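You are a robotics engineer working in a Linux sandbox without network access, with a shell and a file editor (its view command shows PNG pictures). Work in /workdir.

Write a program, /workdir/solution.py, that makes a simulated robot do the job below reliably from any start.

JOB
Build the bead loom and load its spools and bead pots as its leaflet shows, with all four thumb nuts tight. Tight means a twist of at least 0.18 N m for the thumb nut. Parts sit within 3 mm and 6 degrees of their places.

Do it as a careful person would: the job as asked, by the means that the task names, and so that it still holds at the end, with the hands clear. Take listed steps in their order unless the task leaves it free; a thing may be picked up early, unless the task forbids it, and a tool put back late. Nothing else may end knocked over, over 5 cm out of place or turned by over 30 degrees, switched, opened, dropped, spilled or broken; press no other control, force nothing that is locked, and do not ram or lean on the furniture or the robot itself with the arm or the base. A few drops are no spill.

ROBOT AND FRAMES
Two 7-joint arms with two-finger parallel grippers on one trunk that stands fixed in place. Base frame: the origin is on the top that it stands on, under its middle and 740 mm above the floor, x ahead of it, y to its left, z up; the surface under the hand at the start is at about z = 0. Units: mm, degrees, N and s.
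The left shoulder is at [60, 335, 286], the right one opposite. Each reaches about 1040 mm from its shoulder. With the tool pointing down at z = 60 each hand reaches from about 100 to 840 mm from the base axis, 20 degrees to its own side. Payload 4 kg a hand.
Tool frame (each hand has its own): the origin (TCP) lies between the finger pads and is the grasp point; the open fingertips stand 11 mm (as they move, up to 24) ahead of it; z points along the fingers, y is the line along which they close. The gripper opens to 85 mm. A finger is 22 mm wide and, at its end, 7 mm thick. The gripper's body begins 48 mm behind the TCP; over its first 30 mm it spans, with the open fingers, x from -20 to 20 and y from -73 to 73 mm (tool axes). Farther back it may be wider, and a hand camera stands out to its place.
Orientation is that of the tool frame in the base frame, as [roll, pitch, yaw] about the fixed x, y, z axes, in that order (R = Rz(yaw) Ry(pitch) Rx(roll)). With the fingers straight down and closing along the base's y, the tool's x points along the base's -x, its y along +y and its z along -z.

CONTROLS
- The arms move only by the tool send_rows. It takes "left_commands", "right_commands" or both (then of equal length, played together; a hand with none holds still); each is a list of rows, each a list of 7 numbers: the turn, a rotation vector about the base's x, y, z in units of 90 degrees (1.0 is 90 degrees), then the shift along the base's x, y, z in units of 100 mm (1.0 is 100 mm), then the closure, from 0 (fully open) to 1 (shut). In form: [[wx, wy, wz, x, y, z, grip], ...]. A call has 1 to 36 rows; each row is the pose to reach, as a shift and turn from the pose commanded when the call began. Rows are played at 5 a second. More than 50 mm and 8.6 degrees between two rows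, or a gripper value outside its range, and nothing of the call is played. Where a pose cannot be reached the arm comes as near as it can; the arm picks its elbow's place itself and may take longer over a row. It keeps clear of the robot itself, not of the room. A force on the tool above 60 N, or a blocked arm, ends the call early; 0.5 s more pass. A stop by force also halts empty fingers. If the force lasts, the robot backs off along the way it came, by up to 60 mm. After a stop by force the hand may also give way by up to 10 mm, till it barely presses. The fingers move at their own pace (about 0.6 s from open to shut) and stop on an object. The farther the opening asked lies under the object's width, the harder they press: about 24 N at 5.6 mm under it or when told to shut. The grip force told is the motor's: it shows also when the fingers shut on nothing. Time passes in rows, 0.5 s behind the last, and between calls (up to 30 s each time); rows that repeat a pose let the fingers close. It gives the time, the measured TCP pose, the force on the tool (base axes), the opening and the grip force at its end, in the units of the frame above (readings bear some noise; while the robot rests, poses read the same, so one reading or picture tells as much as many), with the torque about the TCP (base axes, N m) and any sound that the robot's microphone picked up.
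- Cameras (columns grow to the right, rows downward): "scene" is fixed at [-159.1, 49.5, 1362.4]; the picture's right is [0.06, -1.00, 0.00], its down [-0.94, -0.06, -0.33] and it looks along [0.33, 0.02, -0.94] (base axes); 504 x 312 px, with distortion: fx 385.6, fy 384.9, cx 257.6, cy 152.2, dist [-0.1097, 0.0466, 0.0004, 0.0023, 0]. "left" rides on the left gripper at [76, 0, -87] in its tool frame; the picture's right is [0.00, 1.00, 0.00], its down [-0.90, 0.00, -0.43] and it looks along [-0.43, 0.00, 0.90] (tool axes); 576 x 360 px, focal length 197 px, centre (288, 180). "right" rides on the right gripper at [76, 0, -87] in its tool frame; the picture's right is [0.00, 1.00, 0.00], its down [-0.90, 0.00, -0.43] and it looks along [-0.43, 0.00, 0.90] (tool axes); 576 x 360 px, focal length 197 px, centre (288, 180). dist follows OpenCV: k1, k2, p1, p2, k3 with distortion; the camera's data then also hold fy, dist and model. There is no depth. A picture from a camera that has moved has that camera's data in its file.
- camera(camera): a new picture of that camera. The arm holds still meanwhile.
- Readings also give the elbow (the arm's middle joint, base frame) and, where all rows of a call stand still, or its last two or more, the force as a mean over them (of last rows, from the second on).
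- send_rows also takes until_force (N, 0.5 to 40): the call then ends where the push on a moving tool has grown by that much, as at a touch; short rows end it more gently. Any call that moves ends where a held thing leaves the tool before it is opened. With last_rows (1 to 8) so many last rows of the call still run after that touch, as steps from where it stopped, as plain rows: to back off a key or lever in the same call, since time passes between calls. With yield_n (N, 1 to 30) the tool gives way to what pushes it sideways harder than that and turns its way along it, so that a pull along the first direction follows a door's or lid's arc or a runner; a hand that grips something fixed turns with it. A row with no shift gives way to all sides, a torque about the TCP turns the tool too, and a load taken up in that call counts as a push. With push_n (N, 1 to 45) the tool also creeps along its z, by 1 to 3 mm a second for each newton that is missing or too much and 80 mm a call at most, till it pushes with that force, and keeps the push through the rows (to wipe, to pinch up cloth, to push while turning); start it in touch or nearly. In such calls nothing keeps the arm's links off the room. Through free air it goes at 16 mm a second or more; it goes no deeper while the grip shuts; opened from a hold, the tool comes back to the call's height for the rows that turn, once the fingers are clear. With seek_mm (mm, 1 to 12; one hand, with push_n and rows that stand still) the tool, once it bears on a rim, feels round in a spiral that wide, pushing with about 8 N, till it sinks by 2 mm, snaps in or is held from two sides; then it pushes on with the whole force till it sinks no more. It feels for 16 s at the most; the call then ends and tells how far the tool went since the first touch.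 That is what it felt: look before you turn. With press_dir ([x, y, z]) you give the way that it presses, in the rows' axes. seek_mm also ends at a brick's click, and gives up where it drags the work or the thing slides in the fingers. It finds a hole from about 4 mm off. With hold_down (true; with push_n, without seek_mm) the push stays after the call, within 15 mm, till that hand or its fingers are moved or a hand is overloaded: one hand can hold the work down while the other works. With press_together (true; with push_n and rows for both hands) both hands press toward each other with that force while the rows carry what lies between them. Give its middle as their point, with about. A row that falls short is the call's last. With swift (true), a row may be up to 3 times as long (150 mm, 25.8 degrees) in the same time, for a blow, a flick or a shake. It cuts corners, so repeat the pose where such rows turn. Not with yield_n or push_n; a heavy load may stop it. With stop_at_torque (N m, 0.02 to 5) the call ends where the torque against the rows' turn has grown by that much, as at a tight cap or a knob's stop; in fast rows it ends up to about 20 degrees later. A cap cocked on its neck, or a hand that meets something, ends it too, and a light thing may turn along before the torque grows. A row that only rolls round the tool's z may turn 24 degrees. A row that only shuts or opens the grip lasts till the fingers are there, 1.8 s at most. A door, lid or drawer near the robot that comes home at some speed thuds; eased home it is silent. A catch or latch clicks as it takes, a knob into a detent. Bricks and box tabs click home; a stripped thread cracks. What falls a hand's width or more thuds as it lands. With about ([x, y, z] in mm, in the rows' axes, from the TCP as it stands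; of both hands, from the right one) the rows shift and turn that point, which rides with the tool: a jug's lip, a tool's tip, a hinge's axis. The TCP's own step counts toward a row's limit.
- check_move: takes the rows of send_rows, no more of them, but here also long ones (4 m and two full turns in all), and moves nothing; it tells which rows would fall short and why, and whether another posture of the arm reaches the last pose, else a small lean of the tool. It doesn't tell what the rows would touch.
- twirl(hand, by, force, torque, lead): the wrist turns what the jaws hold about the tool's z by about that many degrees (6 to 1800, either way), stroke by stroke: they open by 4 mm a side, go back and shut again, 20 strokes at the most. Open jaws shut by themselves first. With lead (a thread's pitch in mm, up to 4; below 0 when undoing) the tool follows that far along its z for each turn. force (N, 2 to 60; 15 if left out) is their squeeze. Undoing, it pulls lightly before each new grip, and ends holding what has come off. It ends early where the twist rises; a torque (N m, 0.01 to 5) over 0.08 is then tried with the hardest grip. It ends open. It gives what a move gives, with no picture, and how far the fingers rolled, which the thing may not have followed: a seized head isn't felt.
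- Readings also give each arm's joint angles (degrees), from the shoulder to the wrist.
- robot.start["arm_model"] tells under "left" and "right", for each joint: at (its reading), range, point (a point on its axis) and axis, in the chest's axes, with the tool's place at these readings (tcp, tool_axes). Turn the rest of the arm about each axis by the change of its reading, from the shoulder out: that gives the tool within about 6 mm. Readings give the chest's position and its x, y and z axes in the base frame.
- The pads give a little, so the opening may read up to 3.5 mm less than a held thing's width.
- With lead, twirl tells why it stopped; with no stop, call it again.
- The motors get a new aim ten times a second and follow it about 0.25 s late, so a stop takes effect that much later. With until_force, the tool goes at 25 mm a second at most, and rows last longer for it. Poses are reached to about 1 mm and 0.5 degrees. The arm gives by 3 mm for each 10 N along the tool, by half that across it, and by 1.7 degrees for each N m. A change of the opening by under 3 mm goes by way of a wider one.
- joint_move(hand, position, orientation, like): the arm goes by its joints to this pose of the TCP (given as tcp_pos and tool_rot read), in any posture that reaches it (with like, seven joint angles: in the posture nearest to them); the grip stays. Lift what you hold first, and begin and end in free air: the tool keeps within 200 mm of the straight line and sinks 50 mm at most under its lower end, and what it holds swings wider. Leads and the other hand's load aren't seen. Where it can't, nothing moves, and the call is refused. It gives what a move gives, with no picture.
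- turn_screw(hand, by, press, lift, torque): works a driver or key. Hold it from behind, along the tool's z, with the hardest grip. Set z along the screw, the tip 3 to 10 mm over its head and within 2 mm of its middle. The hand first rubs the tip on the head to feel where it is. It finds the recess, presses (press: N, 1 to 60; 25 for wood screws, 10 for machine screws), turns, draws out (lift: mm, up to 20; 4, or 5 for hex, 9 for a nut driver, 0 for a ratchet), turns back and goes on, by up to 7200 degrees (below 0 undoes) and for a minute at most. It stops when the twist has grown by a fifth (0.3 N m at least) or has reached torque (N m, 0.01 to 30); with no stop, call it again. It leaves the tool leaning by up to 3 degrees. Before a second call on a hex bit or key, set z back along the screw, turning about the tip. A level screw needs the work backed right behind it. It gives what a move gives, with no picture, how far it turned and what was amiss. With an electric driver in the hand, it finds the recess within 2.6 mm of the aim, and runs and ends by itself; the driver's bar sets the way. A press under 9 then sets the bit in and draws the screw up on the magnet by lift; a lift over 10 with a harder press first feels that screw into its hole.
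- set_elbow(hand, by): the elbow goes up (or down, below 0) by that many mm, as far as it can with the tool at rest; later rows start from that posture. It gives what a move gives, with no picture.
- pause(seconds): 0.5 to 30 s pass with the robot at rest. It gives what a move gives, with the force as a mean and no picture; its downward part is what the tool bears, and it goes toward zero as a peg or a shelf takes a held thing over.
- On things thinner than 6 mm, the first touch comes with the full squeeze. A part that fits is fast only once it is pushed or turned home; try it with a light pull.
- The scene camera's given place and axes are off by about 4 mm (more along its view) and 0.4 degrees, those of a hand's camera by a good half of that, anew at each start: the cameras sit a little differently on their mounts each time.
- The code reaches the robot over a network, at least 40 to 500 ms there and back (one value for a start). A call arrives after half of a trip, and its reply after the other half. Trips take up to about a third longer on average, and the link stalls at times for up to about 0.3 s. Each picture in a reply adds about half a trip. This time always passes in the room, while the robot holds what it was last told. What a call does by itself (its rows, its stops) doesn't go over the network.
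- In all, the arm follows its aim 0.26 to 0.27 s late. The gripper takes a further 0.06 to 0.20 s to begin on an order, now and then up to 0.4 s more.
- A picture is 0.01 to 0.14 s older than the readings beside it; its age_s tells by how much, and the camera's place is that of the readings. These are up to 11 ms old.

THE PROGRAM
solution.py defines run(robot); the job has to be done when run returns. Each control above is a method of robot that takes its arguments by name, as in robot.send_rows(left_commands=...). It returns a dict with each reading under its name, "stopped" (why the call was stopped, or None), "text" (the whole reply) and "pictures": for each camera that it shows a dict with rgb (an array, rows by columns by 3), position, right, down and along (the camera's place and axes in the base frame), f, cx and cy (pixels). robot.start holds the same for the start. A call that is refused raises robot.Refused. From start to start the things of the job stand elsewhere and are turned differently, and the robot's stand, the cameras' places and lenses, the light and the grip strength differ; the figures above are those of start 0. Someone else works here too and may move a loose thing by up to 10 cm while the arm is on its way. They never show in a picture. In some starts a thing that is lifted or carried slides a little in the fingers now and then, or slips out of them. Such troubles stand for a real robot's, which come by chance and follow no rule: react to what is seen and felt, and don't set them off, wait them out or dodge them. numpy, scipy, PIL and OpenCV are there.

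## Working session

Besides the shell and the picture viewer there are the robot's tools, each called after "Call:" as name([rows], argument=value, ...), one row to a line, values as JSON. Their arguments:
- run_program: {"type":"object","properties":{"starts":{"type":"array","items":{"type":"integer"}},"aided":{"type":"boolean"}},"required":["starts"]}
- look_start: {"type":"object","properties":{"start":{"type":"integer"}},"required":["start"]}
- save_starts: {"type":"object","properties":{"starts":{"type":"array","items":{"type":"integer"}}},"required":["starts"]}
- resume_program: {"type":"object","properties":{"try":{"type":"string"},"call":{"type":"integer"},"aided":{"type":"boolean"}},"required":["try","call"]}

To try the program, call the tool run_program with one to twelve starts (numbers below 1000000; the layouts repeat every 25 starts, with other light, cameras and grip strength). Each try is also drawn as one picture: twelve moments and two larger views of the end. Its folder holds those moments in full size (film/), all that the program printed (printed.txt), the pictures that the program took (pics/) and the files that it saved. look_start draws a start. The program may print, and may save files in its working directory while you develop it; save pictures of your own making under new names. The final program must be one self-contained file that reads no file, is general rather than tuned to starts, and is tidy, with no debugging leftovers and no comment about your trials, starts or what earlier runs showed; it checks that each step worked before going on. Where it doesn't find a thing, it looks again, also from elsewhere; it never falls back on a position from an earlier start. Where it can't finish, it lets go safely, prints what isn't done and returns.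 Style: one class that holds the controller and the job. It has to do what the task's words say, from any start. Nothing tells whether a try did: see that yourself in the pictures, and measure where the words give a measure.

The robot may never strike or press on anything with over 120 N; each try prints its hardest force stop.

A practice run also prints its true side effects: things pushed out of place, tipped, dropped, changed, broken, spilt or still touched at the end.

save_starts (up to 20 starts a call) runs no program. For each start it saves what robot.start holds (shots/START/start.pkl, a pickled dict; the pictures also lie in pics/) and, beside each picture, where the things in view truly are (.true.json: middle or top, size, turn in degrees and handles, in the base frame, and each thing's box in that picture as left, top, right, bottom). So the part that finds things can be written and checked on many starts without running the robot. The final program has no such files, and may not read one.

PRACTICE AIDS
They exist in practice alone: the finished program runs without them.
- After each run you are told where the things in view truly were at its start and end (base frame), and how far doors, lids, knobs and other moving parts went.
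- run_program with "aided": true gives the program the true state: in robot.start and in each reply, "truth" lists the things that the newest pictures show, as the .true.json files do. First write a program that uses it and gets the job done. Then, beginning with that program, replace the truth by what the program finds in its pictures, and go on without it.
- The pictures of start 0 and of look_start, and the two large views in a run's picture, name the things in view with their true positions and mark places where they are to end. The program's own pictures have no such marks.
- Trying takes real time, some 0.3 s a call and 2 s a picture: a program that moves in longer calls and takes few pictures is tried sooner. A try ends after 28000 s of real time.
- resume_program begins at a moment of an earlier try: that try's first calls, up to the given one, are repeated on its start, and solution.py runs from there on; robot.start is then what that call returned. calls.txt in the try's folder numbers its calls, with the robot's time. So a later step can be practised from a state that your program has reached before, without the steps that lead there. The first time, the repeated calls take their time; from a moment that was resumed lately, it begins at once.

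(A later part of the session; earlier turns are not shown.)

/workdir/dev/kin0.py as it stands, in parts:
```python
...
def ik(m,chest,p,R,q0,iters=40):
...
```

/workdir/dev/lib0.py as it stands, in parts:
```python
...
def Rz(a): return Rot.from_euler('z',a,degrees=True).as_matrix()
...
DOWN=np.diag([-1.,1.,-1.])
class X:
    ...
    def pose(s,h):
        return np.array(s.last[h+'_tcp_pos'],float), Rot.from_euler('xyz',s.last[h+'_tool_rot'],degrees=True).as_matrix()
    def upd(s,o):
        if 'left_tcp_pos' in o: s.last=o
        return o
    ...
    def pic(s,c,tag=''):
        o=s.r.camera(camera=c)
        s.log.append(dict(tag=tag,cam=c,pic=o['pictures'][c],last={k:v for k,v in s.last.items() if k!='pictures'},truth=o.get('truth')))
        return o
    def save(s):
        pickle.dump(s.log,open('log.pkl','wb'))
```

View /workdir/v/d.png

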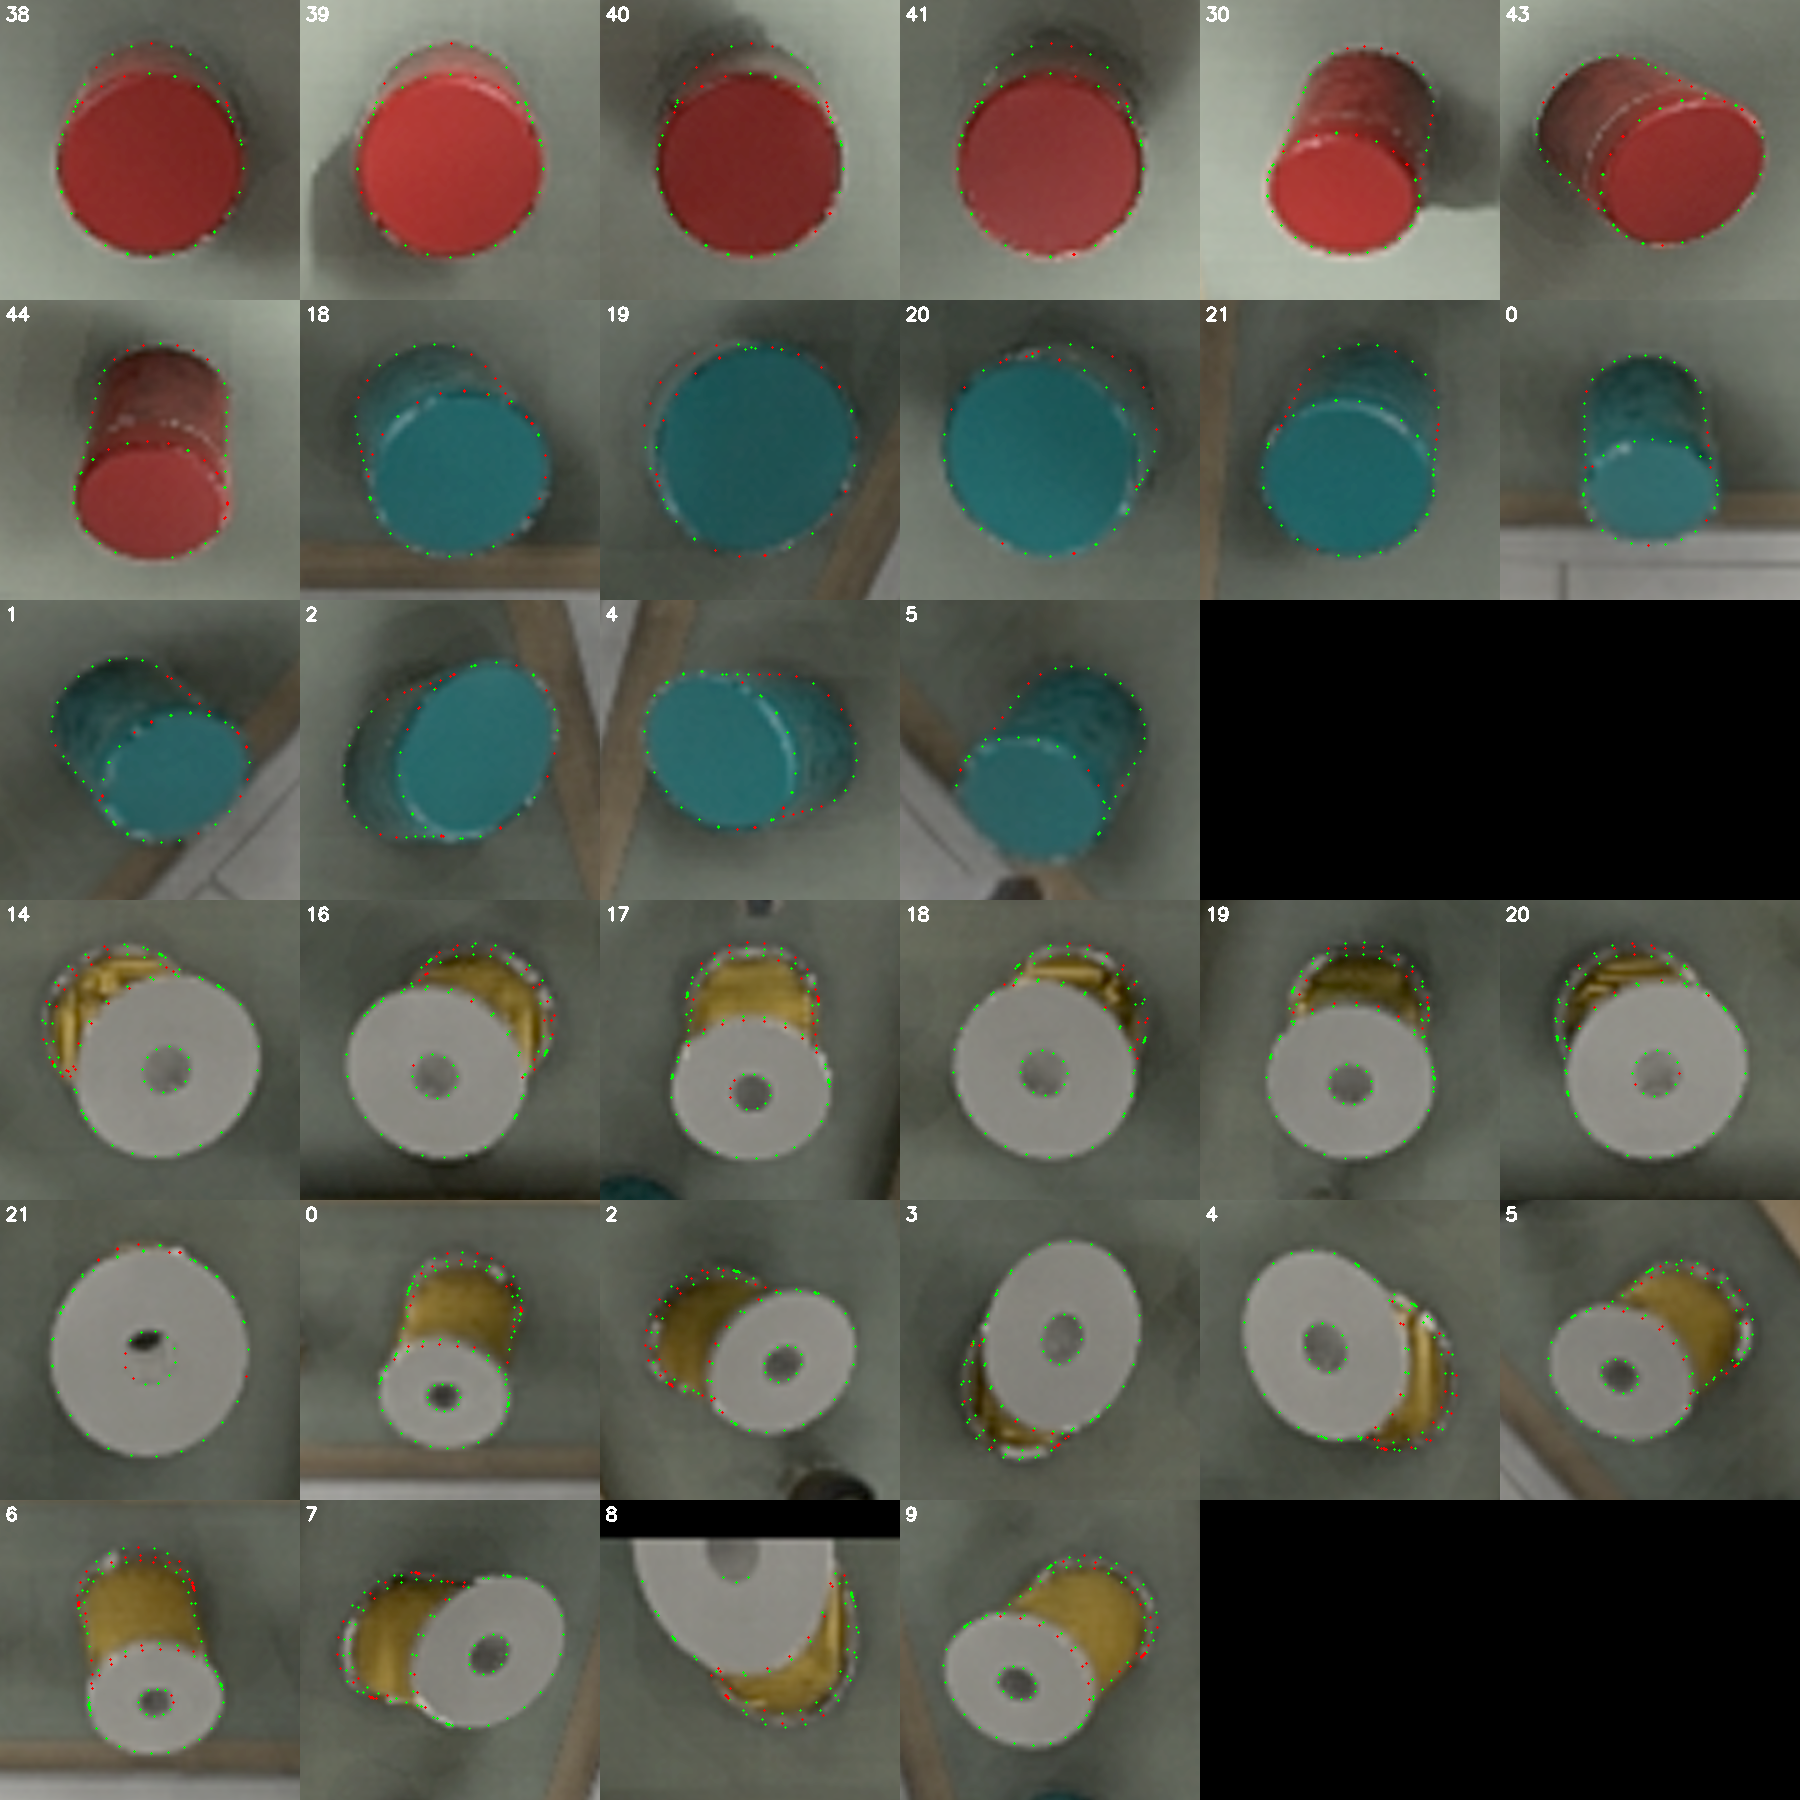

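View /workdir/v/f.png

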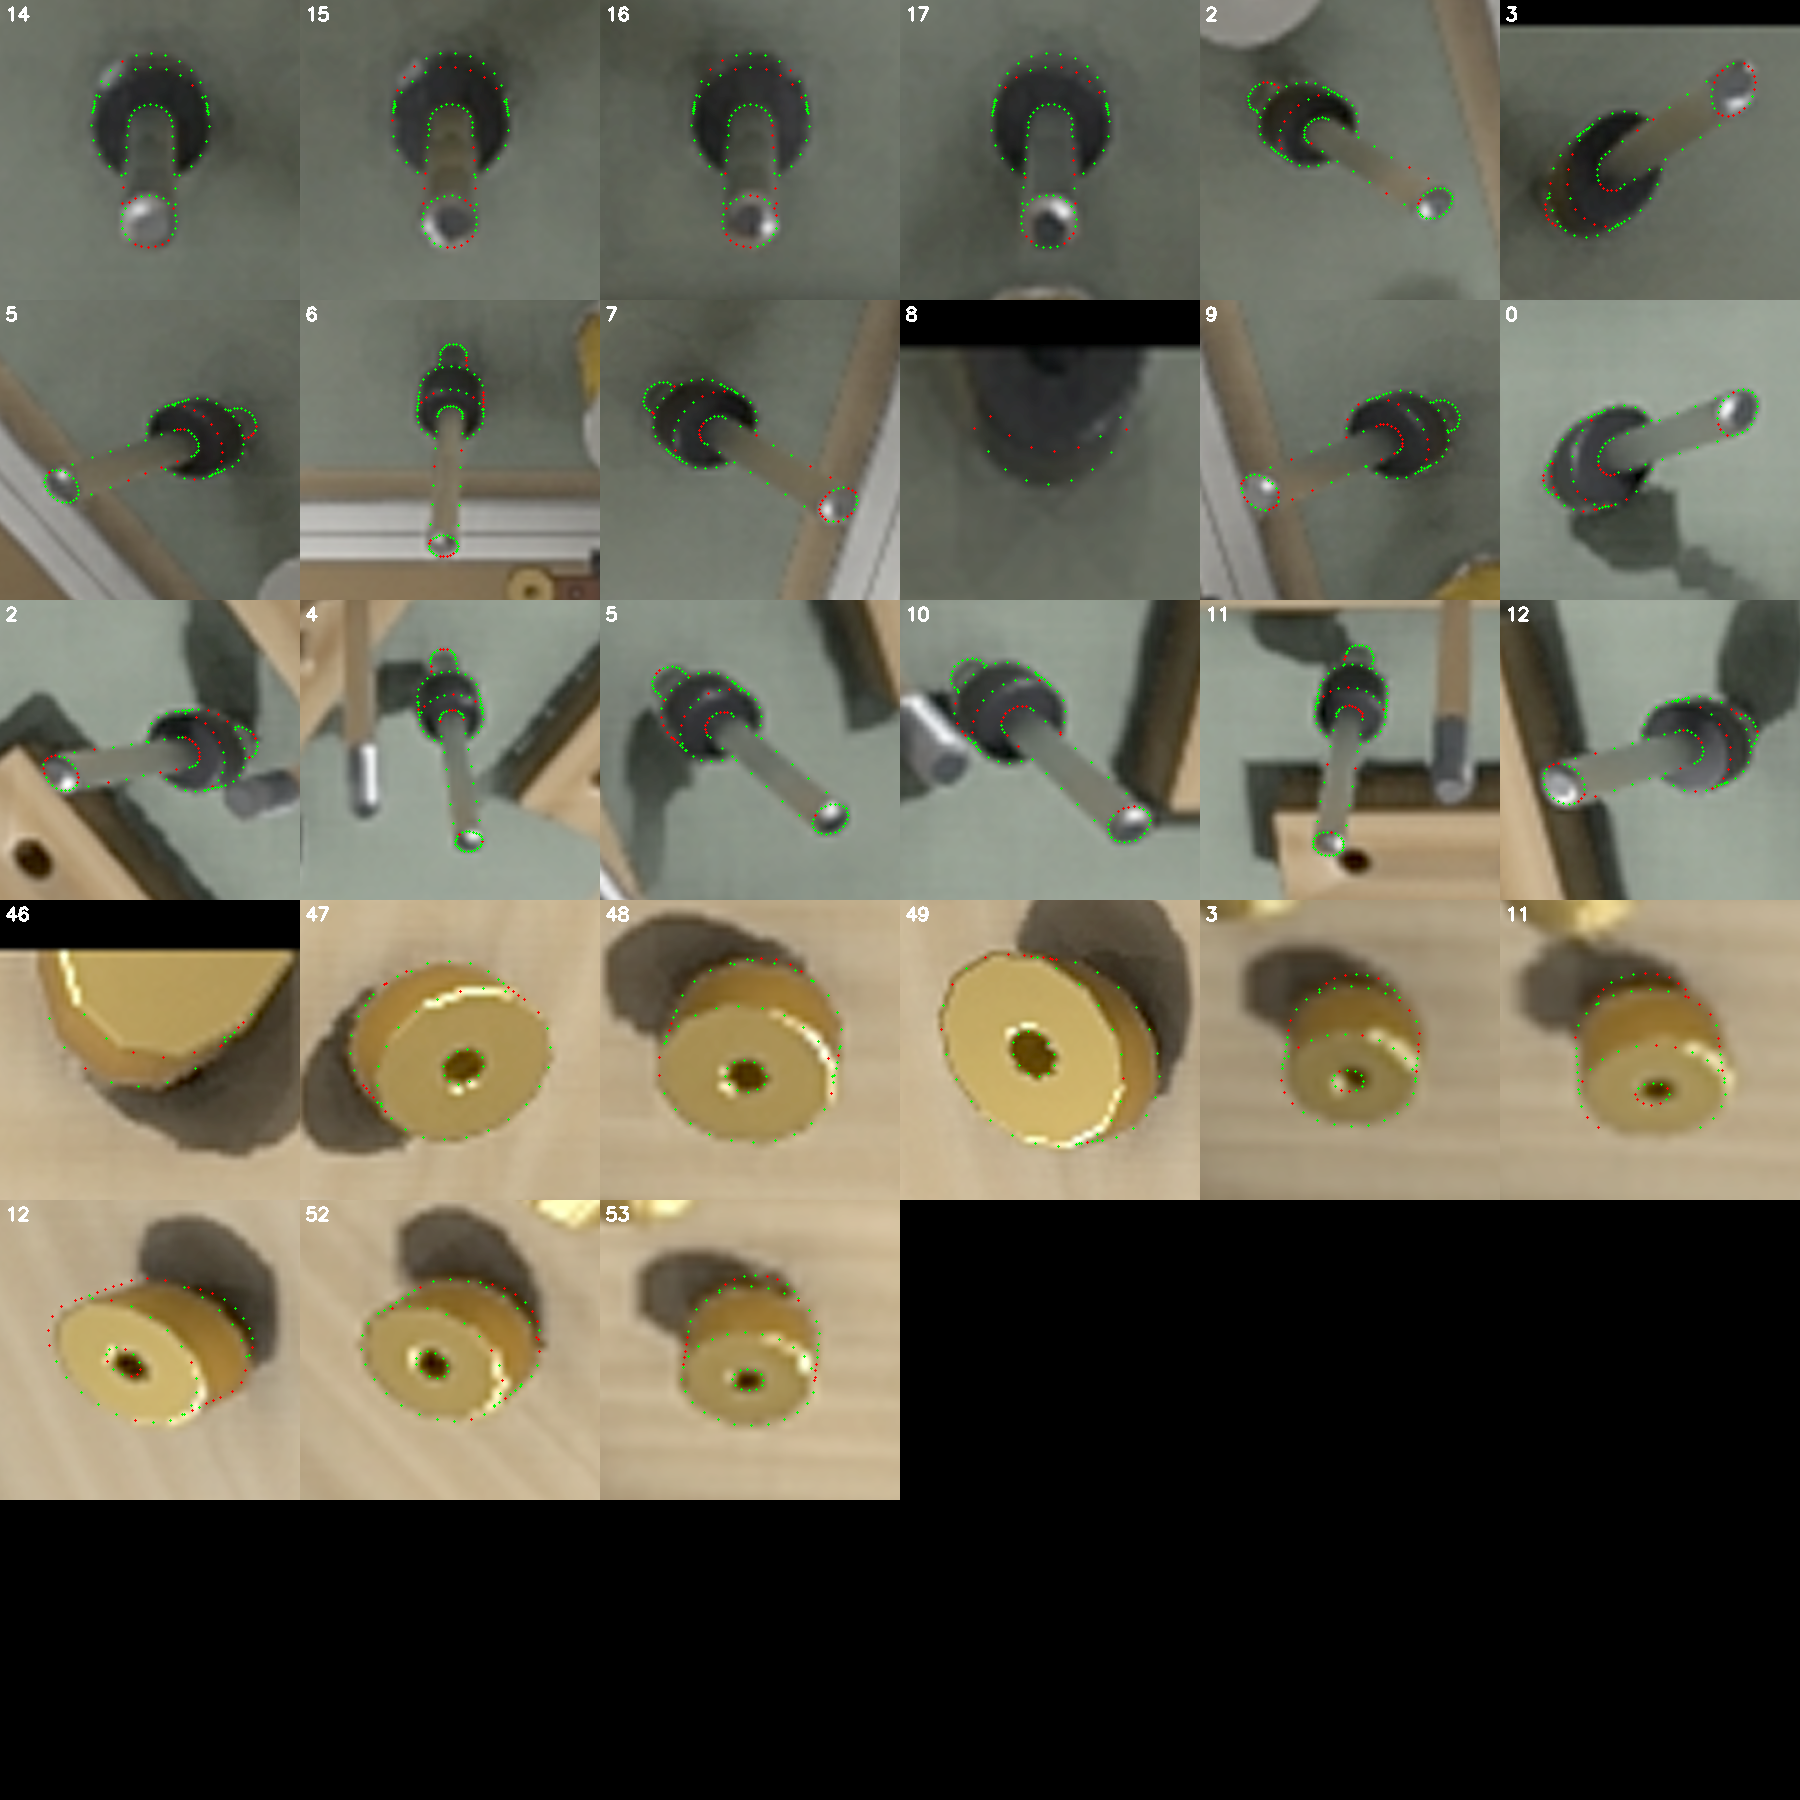

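```bash
cd /workdir; cat > dev/mech.py <<'EOF'
def T(p=(0,0,0),yaw=0,R=None):
    M=np.eye(4); M[:3,:3]=Rz(yaw) if R is None else R; M[:3,3]=p; return M
def jm(x,h,M,q3=0):
    p=M[:3,3];R=M[:3,:3]
    m=x.r.start['arm_model'][h]; ch=x.r.start['chest position']; sg=1 if h=='left' else -1
    q0=np.array([-sg*np.degrees(np.arctan2(p[1]-335*sg,p[0]-60)),30,q3,100,0,60,0])
    q,e=ik(m,ch,np.array(p,float),R,q0)
    if e[0]>1: print('unreach',p,e); return False
    o=x.upd(x.r.joint_move(hand=h,position=[float(v) for v in p],orientation=[float(v) for v in Rot.from_matrix(R).as_euler('xyz',degrees=True)],like=[float(v) for v in q[0]]))
    return True
def brief(x,h,tag,o=None):
    o=o or x.last
    extra=[l for l in o['text'].split('\n') if not l.startswith(('left_','right_','chest','clock'))]
    print(tag,o['clock'],o[h+'_tcp_pos'],o[h+'_tool_rot'],'F',o[h+'_wrist_force'],o[h+'_wrist_torque'],'gap',o[h+'_finger_gap'],o[h+'_grasp_force'],'q3',o[h+'_joint angles'][2],o[h+'_joint angles'][6],extra)
def line(x,h,M,g=None,step=20,hold=2,**kw):
    p0,R0=x.pose(h)
    if g is not None: x.g[h]=g
    w=Rot.from_matrix(M[:3,:3]@R0.T).as_rotvec(degrees=True); d=M[:3,3]-p0
    n=int(max(1,np.ceil(np.linalg.norm(d)/step),np.ceil(np.linalg.norm(w)/8)))
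    rows=[[float(v) for v in [*(w*min(i,n)/n/90),*(d*min(i,n)/n/100),x.g[h]]] for i in range(1,n+1+hold)]
    return x.upd(x.r.send_rows(**{h+'_commands':rows},**kw))
def err(x,h,M):
    p0,R0=x.pose(h); return (p0-M[:3,3]).round(2), Rot.from_matrix(R0@M[:3,:3].T).as_rotvec(degrees=True).round(2)
def grip(x,h,g,n=2):
    x.g[h]=g; return x.upd(x.r.send_rows(**{h+'_commands':[[0,0,0,0,0,0,g]]*n}))
def up(M,z): N=M.copy(); N[2,3]+=z; return N
def at(M,z): N=M.copy(); N[2,3]=z; return N
def pick(x,h,G,w):
    jm(x,h,at(G,190)); line(x,h,up(G,50),g=1-(w+16)/85); print(err(x,h,up(G,50))); x.pic(h,'pre')
    line(x,h,G); print(err(x,h,G)); line(x,h,G); print(err(x,h,G)); brief(x,h,'down')
    grip(x,h,1); brief(x,h,'grip'); x.pic(h,'grip'); line(x,h,at(G,190)); brief(x,h,'lift'); x.pic(h,'held')
def place(x,h,G,dz,w,rel=True,off=(0,0)):
    G=G.copy(); G[:2,3]+=off
    jm(x,h,at(G,190)); A=up(G,dz+4)
    line(x,h,A); print(err(x,h,A)); line(x,h,A); print(err(x,h,A)); x.pic(h,'over')
    line(x,h,up(G,-2),step=5,hold=0,until_force=6); brief(x,h,'ins'); print(err(x,h,G))
    if rel:
        grip(x,h,1-(w+12)/85); brief(x,h,'rel'); line(x,h,at(G,190)); x.pic(h,'done')
EOF
cat > dev/e3.py <<'EOF'
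def run(robot):
    x=X(robot); h='left'; B=T([359,205,0],-90); D=T(R=DOWN); F=T(yaw=180)
    jm(x,'right',T([400,-300,330],R=Rz(30)@DOWN))
    g=T([-24.5,0,44])@F@D
    pick(x,h,T([263,-13.2,0],27.1)@g,16); place(x,h,B@T([102.5,26,18])@g,76,16)
    g=T([-24.5,0,44])@D
    pick(x,h,T([185.7,-45.7,0],-76.4)@g,16); place(x,h,B@T([102.5,-54,18])@g,76,16,off=(0.6,0))
    g=T([0,0,18],90)@D
    pick(x,h,T([331.9,384.6,12],-83.6+180)@g,20); place(x,h,B@T([122,-14,45],180)@g,14,20)
    g=T([0,0,26],90)@D
    pick(x,h,T([360.7,468,0],38.4+180)@g,20); place(x,h,B@T([78,-14,70],180)@g,24,20)
    jm(x,h,T([400,400,330],R=Rz(-60)@DOWN))
    h='right'; g=T([0,0,28],0)@D
    pick(x,h,T([123.8,245.2,0],90)@g,26); place(x,h,B@T([78,-54,92],180)@g,2,26,rel=False)
    for i in range(6):
        o=x.upd(robot.twirl(hand=h,by=1800,force=15,torque=0.25,lead=1.0)); brief(x,h,'twirl'); 
        x.pic(h,'tw')
        if i==0: print(o.keys())
    line(x,h,up(T(*x.pose(h)[:1],R=x.pose(h)[1]),80),g=0.4); x.pic(h,'end')
    x.save()
EOF
cat dev/lib0.py dev/kin0.py dev/mech.py dev/e3.py > solution.py
```

```text
(no output)
```

Call:
run_program(starts=[1], aided=true)

```text
start 1: the program crashed; ended at 160 s after 71 calls; force stops 0; side effects: none; picture: runs/006_start1/film.png
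truly, at the start (base frame, mm): loom base middle [359.0, 205.0, 47.0], turned -90.0 degrees; loom cheek middle [212.0, 472.0, 26.0], turned 0.0 degrees; loom cheek middle [73.0, 149.0, 26.0], turned -2.0 degrees; loom cheek middle [186.0, -46.0, 26.0], turned -76.0 degrees; loom cheek middle [263.0, -13.0, 26.0], turned 27.0 degrees; warp roller middle [332.0, 385.0, 12.0], turned -84.0 degrees; comb bar middle [361.0, 468.0, 10.0], turned 38.0 degrees; spool pin middle [264.0, 307.0, 31.0], turned 76.0 degrees; warp roller middle [451.0, -69.0, 12.0], turned -33.0 degrees; comb bar middle [109.0, 23.0, 10.0], turned -25.0 degrees; spool pin middle [473.0, 121.0, 31.0], turned 56.0 degrees; blue thread spool middle [468.0, 24.0, 18.0], turned 75.0 degrees; yellow thread spool middle [467.0, 164.0, 18.0], turned -171.0 degrees; red bead pot middle [356.0, -53.0, 16.0], turned -178.0 degrees; white bead pot middle [473.0, 462.0, 16.0], turned -42.0 degrees; teal bead pot middle [485.0, 223.0, 16.0], turned 9.0 degrees
truly, at the end (base frame, mm): loom base middle [359.0, 205.0, 47.0], turned -90.0 degrees; loom cheek middle [212.0, 472.0, 26.0], turned 0.0 degrees; loom cheek middle [73.0, 149.0, 26.0], turned -2.0 degrees; loom cheek middle [304.0, 102.0, 44.0], turned -90.0 degrees; loom cheek middle [385.0, 102.0, 44.0], turned -90.0 degrees; warp roller middle [344.0, 83.0, 44.0], turned -90.0 degrees; comb bar middle [345.0, 127.0, 80.0], turned -89.0 degrees; spool pin middle [264.0, 307.0, 31.0], turned 76.0 degrees; warp roller middle [451.0, -69.0, 12.0], turned -33.0 degrees; comb bar middle [109.0, 23.0, 10.0], turned -25.0 degrees; spool pin middle [473.0, 121.0, 31.0], turned 56.0 degrees; blue thread spool middle [468.0, 24.0, 18.0], turned 75.0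 degrees; yellow thread spool middle [467.0, 164.0, 18.0], turned -171.0 degrees; red bead pot middle [356.0, -53.0, 16.0], turned -178.0 degrees; white bead pot middle [473.0, 462.0, 16.0], turned -42.0 degrees; teal bead pot middle [485.0, 223.0, 16.0], turned 9.0 degrees
rray([ 0.3 ,  0.11, -0.1 ]))
down 134.2 [360.3, 467.3, 26.5] [179.9, -0.3, 128.3] F [1.2, -5.6, 3.3] [0.93, 0.27, 0.2] gap 36.2 0.1 q3 1.7 -101.5 ["left joints allow a turn about the tool's z of: [350.0, -140.0]"]
grip 135.8 [360.7, 467.6, 26.0] [179.9, -0.3, 128.6] F [-0.1, -5.9, 4.1] [0.85, 0.15, 0.24] gap 20.2 21.7 q3 1.8 -101.7 ["left joints allow a turn about the tool's z of: [350.0, -140.0]"]
lift 139.2 [359.7, 465.5, 187.6] [-179.7, 1.1, 128.6] F [-0.1, -7.4, -3.6] [0.42, -0.19, 0.4] gap 20.2 21.8 q3 1.7 -101.6 ["left joints allow a turn about the tool's z of: [360.0, -80.0]"]
(array([ 0.6,  0.2, -0.6]), array([-0.1, -0.2, -0.1]))
(array([ 0.7,  0.2, -0.5]), array([-0.1, -0.2, -0.1]))
ins 149.9 [344.6, 126.9, 95.7] [-179.8, 0.2, 0.5] F [-0.3, 0.4, -0.2] [0.03, -0.01, -0.01] gap 20.2 21.9 q3 -0.6 -36.3 ["left joints allow a turn about the tool's z of: [280.0, -210.0]", "stopped in row 6 (left hand): the force on the tool changed by as much as was asked; the commanded pose now lies on the row's line, as far along as the tool got"]
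(array([-0.4, -0.1, -0.3]), array([0.2, 0.2, 0.5]))
rel 151.8 [344.6, 126.8, 95.7] [-179.8, 0.2, 0.5] F [-0.4, 0.1, -0.9] [0.04, -0.04, 0.03] gap 31.9 0.0 q3 -0.6 -36.3 ["left joints allow a turn about the tool's z of: [280.0, -210.0]"]
Traceback (most recent call last):
  File "solution.py", line 109, in run
    pick(x,h,T([123.8,245.2,0],90)@g,26); place(x,h,B@T([78,-54,92],180)@g,2,26,rel=False)
    ~~~~^^^^^^^^^^^^^^^^^^^^^^^^^^^^^^^^
  File "solution.py", line 86, in pick
    jm(x,h,at(G,190)); line(x,h,up(G,50),g=1-(w+16)/85); print(err(x,h,up(G,50))); x.pic(h,'pre')
    ~~^^^^^^^^^^^^^^^
  File "solution.py", line 66, in jm
    o=x.upd(x.r.joint_move(hand=h,position=[float(v) for v in p],orientation=[float(v) for v in Rot.from_matrix(R).as_euler('xyz',degrees=True)],like=[float(v) for v in q[0]]))
            ~~~~~~~~~~~~~~^^^^^^^^^^^^^^^^^^^^^^^^^^^^^^^^^^^^^^^^^^^^^^^^^^^^^^^^^^^^^^^^^^^^^^^^^^^^^^^^^^^^^^^^^^^^^^^^^^^^^^^^^^^^^^^^^^^^^^^^^^^^^^^^^^^^^^^^^^^^^^^^^^^^^
Refused: it found no way there; nothing moved
```

```bash
cd /workdir; cat runs/006_start1/printed.txt | cut -c1-400
```

```text
(array([0.81, 0.36, 0.5 ]), array([-0.36,  0.04,  0.1 ]))
(array([-0.09, -0.64, -0.5 ]), array([ 0.05, -0.09, -0.1 ]))
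(array([-0.29, -0.44,  0.6 ]), array([ 0.05, -0.09, -0.1 ]))
down 25.8 [240.9, -24.8, 44.6] [180.0, -0.1, 27.0] F [-1.2, -0.8, 0.3] [-0.02, 0.01, 0.02] gap 32.2 0.0 q3 -0.1 -90.1 ["left joints allow a turn about the tool's z of: [330.0, -140.0]"]
grip 27.4 [240.8, -24.8, 45.3] [180.0, -0.1, 27.0] F [0.0, 0.3, -0.3] [-0.01, -0.03, 0.01] gap 16.1 22.2 q3 -0.1 -90.1 ["left joints allow a turn about the tool's z of: [330.0, -140.0]"]
lift 30.6 [241.1, -23.4, 189.7] [180.0, -0.1, 27.0] F [0.6, 0.5, 0.5] [-0.02, 0.01, 0.04] gap 16.1 21.5 q3 0.0 -89.8 ["left joints allow a turn about the tool's z of: [330.0, -130.0]"]
(array([ 0.1,  0.4, -0.5]), array([0.1, 0. , 0. ]))
(array([-0.5, -0.6,  0.5]), array([0.1, 0. , 0. ]))
ins 47.8 [384.8, 128.1, 63.2] [180.0, 0.1, -90.0] F [0.6, 0.3, 0.9] [0.02, 0.04, -0.02] gap 16.1 21.5 q3 -1.1 57.1 ["left joints allow a turn about the tool's z of: [180.0, -300.0]", "stopped in row 17 (left hand): the force on the tool changed by as much as was asked; the commanded pose now lies on the row's line, as far along as the tool got"]
(array([-0.2,  1.1,  1.2]), array([0.1, 0. , 0. ]))
rel 49.2 [384.9, 128.2, 63.1] [179.7, -0.3, -90.0] F [0.3, -0.7, 0.0] [0.02, -0.02, 0.0] gap 28.4 0.0 q3 -1.7 57.8 ["left joints allow a turn about the tool's z of: [180.0, -300.0]"]
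(array([-0.24, -0.01, -1.1 ]), array([-0.17,  0.27,  0.2 ]))
(array([-0.44, -0.21, -0.7 ]), array([ 0.12, -0.07,  0.2 ]))
(array([-0.34, -0.41,  0.5 ]), array([ 0.12, -0.07, -0.3 ]))
down 70.6 [179.6, -22.3, 44.5] [179.9, -0.1, 103.3] F [0.2, 0.2, 0.3] [-0.01, 0.01, -0.01] gap 32.2 0.1 q3 15.6 -156.1 ["left joints allow a turn about the tool's z of: [360.0, -50.0]"]
grip 72.2 [179.6, -22.3, 44.3] [179.9, -0.1, 103.3] F [-1.4, -0.3, -0.2] [-0.03, -0.04, 0.0] gap 16.0 21.9 q3 15.6 -156.1 ["left joints allow a turn about the tool's z of: [360.0, -50.0]"]
lift 75.4 [180.2, -21.6, 190.8] [179.9, 0.1, 103.6] F [0.5, -0.2, 0.0] [0.01, -0.04, -0.01] gap 16.0 21.9 q3 23.9 -165.5 ["left joints allow a turn about the tool's z of: [360.0, -50.0]"]
(array([-0.2,  0.4, -1.7]), array([-0.1, -0. ,  0.1]))
(array([ 0.4, -0.6,  1. ]), array([-0. , -0.2, -0.2]))
ins 86.8 [304.4, 126.6, 61.3] [179.8, 0.0, 89.8] F [0.1, -0.4, 1.8] [-0.01, -0.04, 0.01] gap 16.0 21.4 q3 1.2 -128.3 ["left joints allow a turn about the tool's z of: [360.0, -120.0]"]
(array([-1.2, -0.4, -0.7]), array([-0. , -0.2, -0.2]))
rel 88.4 [304.7, 126.7, 60.3] [179.8, 0.0, 89.8] F [-0.1, -0.8, 0.0] [-0.02, 0.0, 0.01] gap 28.5 0.0 q3 1.2 -128.3 ["left joints allow a turn about the tool's z of: [360.0, -120.0]"]
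(array([ 0.1, -0.7, -0.1]), array([ 0.4 ,  0.04, -0.5 ]))
(array([-0.4,  0.2, -0.4]), array([ 0.07,  0.31, -0.  ]))
(array([ 0.5, -0.4, -0.3]), array([-0.29, -0.13, -0.  ]))
down 105.1 [332.4, 384.2, 29.7] [179.7, -0.1, 6.4] F [0.5, 0.0, -0.6] [0.0, 0.03, 0.0] gap 36.7 0.1 q3 -0.4 5.6 ["left joints allow a turn about the tool's z of: [250.0, -260.0]"]
grip 106.7 [332.3, 384.2, 29.6] [179.7, -0.1, 6.4] F [-0.5, 0.1, -0.1] [0.0, 0.01, 0.0] gap 20.0 21.9 q3 -0.4 5.6 ["left joints allow a turn about the tool's z of: [250.0, -260.0]"]
lift 110.1 [332.4, 386.4, 191.3] [-179.9, 0.1, 6.5] F [0.4, 0.2, -0.4] [0.01, 0.01, -0.01] gap 20.0 22.0 q3 -0.6 5.2 ["left joints allow a turn about the tool's z of: [170.0, -180.0]"]
(array([0.4, 0.7, 0. ]), array([-0. , -0.4, -0.3]))
(array([ 0. , -0.1, -0.1]), array([0.3, 0. , 0.2]))
ins 119.6 [344.7, 82.2, 61.6] [179.7, 0.0, 0.1] F [-0.2, -0.6, -0.7] [0.0, 0.01, -0.01] gap 20.0 21.8 q3 -0.4 -40.9 ["left joints allow a turn about the tool's z of: [280.0, -200.0]"]
(array([-0.3, -0.8, -1.4]), array([-0.3, -0. ,  0.1]))
rel 121.0 [344.7, 82.2, 61.7] [179.7, 0.0, 0.1] F [-1.1, -0.4, 0.0] [-0.01, 0.04, -0.01] gap 32.4 0.2 q3 -0.4 -40.9 ["left joints allow a turn about the tool's z of: [280.0, -200.0]"]
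(array([-0.5,  0.6, -1.4]), array([0.86, 0.04, 0.1 ]))
(array([ 0.1, -0.6,  1.8]), array([ 0.2 , -0.09,  0.1 ]))
(array([-0.4, -0.7,  0.5]), array([ 0.3 ,  0.11, -0.1 ]))
down 134.2 [360.3, 467.3, 26.5] [179.9, -0.3, 128.3] F [1.2, -5.6, 3.3] [0.93, 0.27, 0.2] gap 36.2 0.1 q3 1.7 -101.5 ["left joints allow a turn about the tool's z of: [350.0, -140.0]"]
grip 135.8 [360.7, 467.6, 26.0] [179.9, -0.3, 128.6] F [-0.1, -5.9, 4.1] [0.85, 0.15, 0.24] gap 20.2 21.7 q3 1.8 -101.7 ["left joints allow a turn about the tool's z of: [350.0, -140.0]"]
lift 139.2 [359.7, 465.5, 187.6] [-179.7, 1.1, 128.6] F [-0.1, -7.4, -3.6] [0.42, -0.19, 0.4] gap 20.2 21.8 q3 1.7 -101.6 ["left joints allow a turn about the tool's z of: [360.0, -80.0]"]
(array([ 0.6,  0.2, -0.6]), array([-0.1, -0.2, -0.1]))
(array([ 0.7,  0.2, -0.5]), array([-0.1, -0.2, -0.1]))
ins 149.9 [344.6, 126.9, 95.7] [-179.8, 0.2, 0.5] F [-0.3, 0.4, -0.2] [0.03, -0.01, -0.01] gap 20.2 21.9 q3 -0.6 -36.3 ["left joints allow a turn about the tool's z of: [280.0, -210.0]", "stopped in row 6 (left hand): the force on the tool changed by as much as was asked; the commanded pose now lies on the row's line, as far along as the tool got"]
(array([-0.4, -0.1, -0.3]), array([0.2, 0.2, 0.5]))
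rel 151.8 [344.6, 126.8, 95.7] [-179.8, 0.2, 0.5] F [-0.4, 0.1, -0.9] [0.04, -0.04, 0.03] gap 31.9 0.0 q3 -0.6 -36.3 ["left joints allow a turn about the tool's z of: [280.0, -210.0]"]
Traceback (most recent call last):
  File "solution.py", line 109, in run
    pick(x,h,T([123.8,245.2,0],90)@g,26); place(x,h,B@T([78,-54,92],180)@g,2,26,rel=False)
    ~~~~^^^^^^^^^^^^^^^^^^^^^^^^^^^^^^^^
  File "solution.py", line 86, in pick
    jm(x,h,at(G,190)); line(x,h,up(G,50),g=1-(w+16)/85); print(err(x,h,up(G,50))); x.pic(h,'pre')
    ~~^^^^^^^^^^^^^^^
  File "solution.py", line 66, in jm
    o=x.upd(x.r.joint_move(hand=h,position=[float(v) for v in p],orientation=[float(v) for v in Rot.from_matrix(R).as_euler('xyz',degrees=True)],like=[float(v) for v in q[0]]))
            ~~~~~~~~~~~~~~^^^^^^^^^^^^^^^^^^^^^^^^^^^^^^^^^^^^^^^^^^^^^^^^^^^^^^^^^^^^^^^^^^^^^^^^^^^^^^^^^^^^^^^^^^^^^^^^^^^^^^^^^^^^^^^^^^^^^^^^^^^^^^^^^^^^^^^^^^^^^^^^^^^^^
Refused: it found no way there; nothing moved
```

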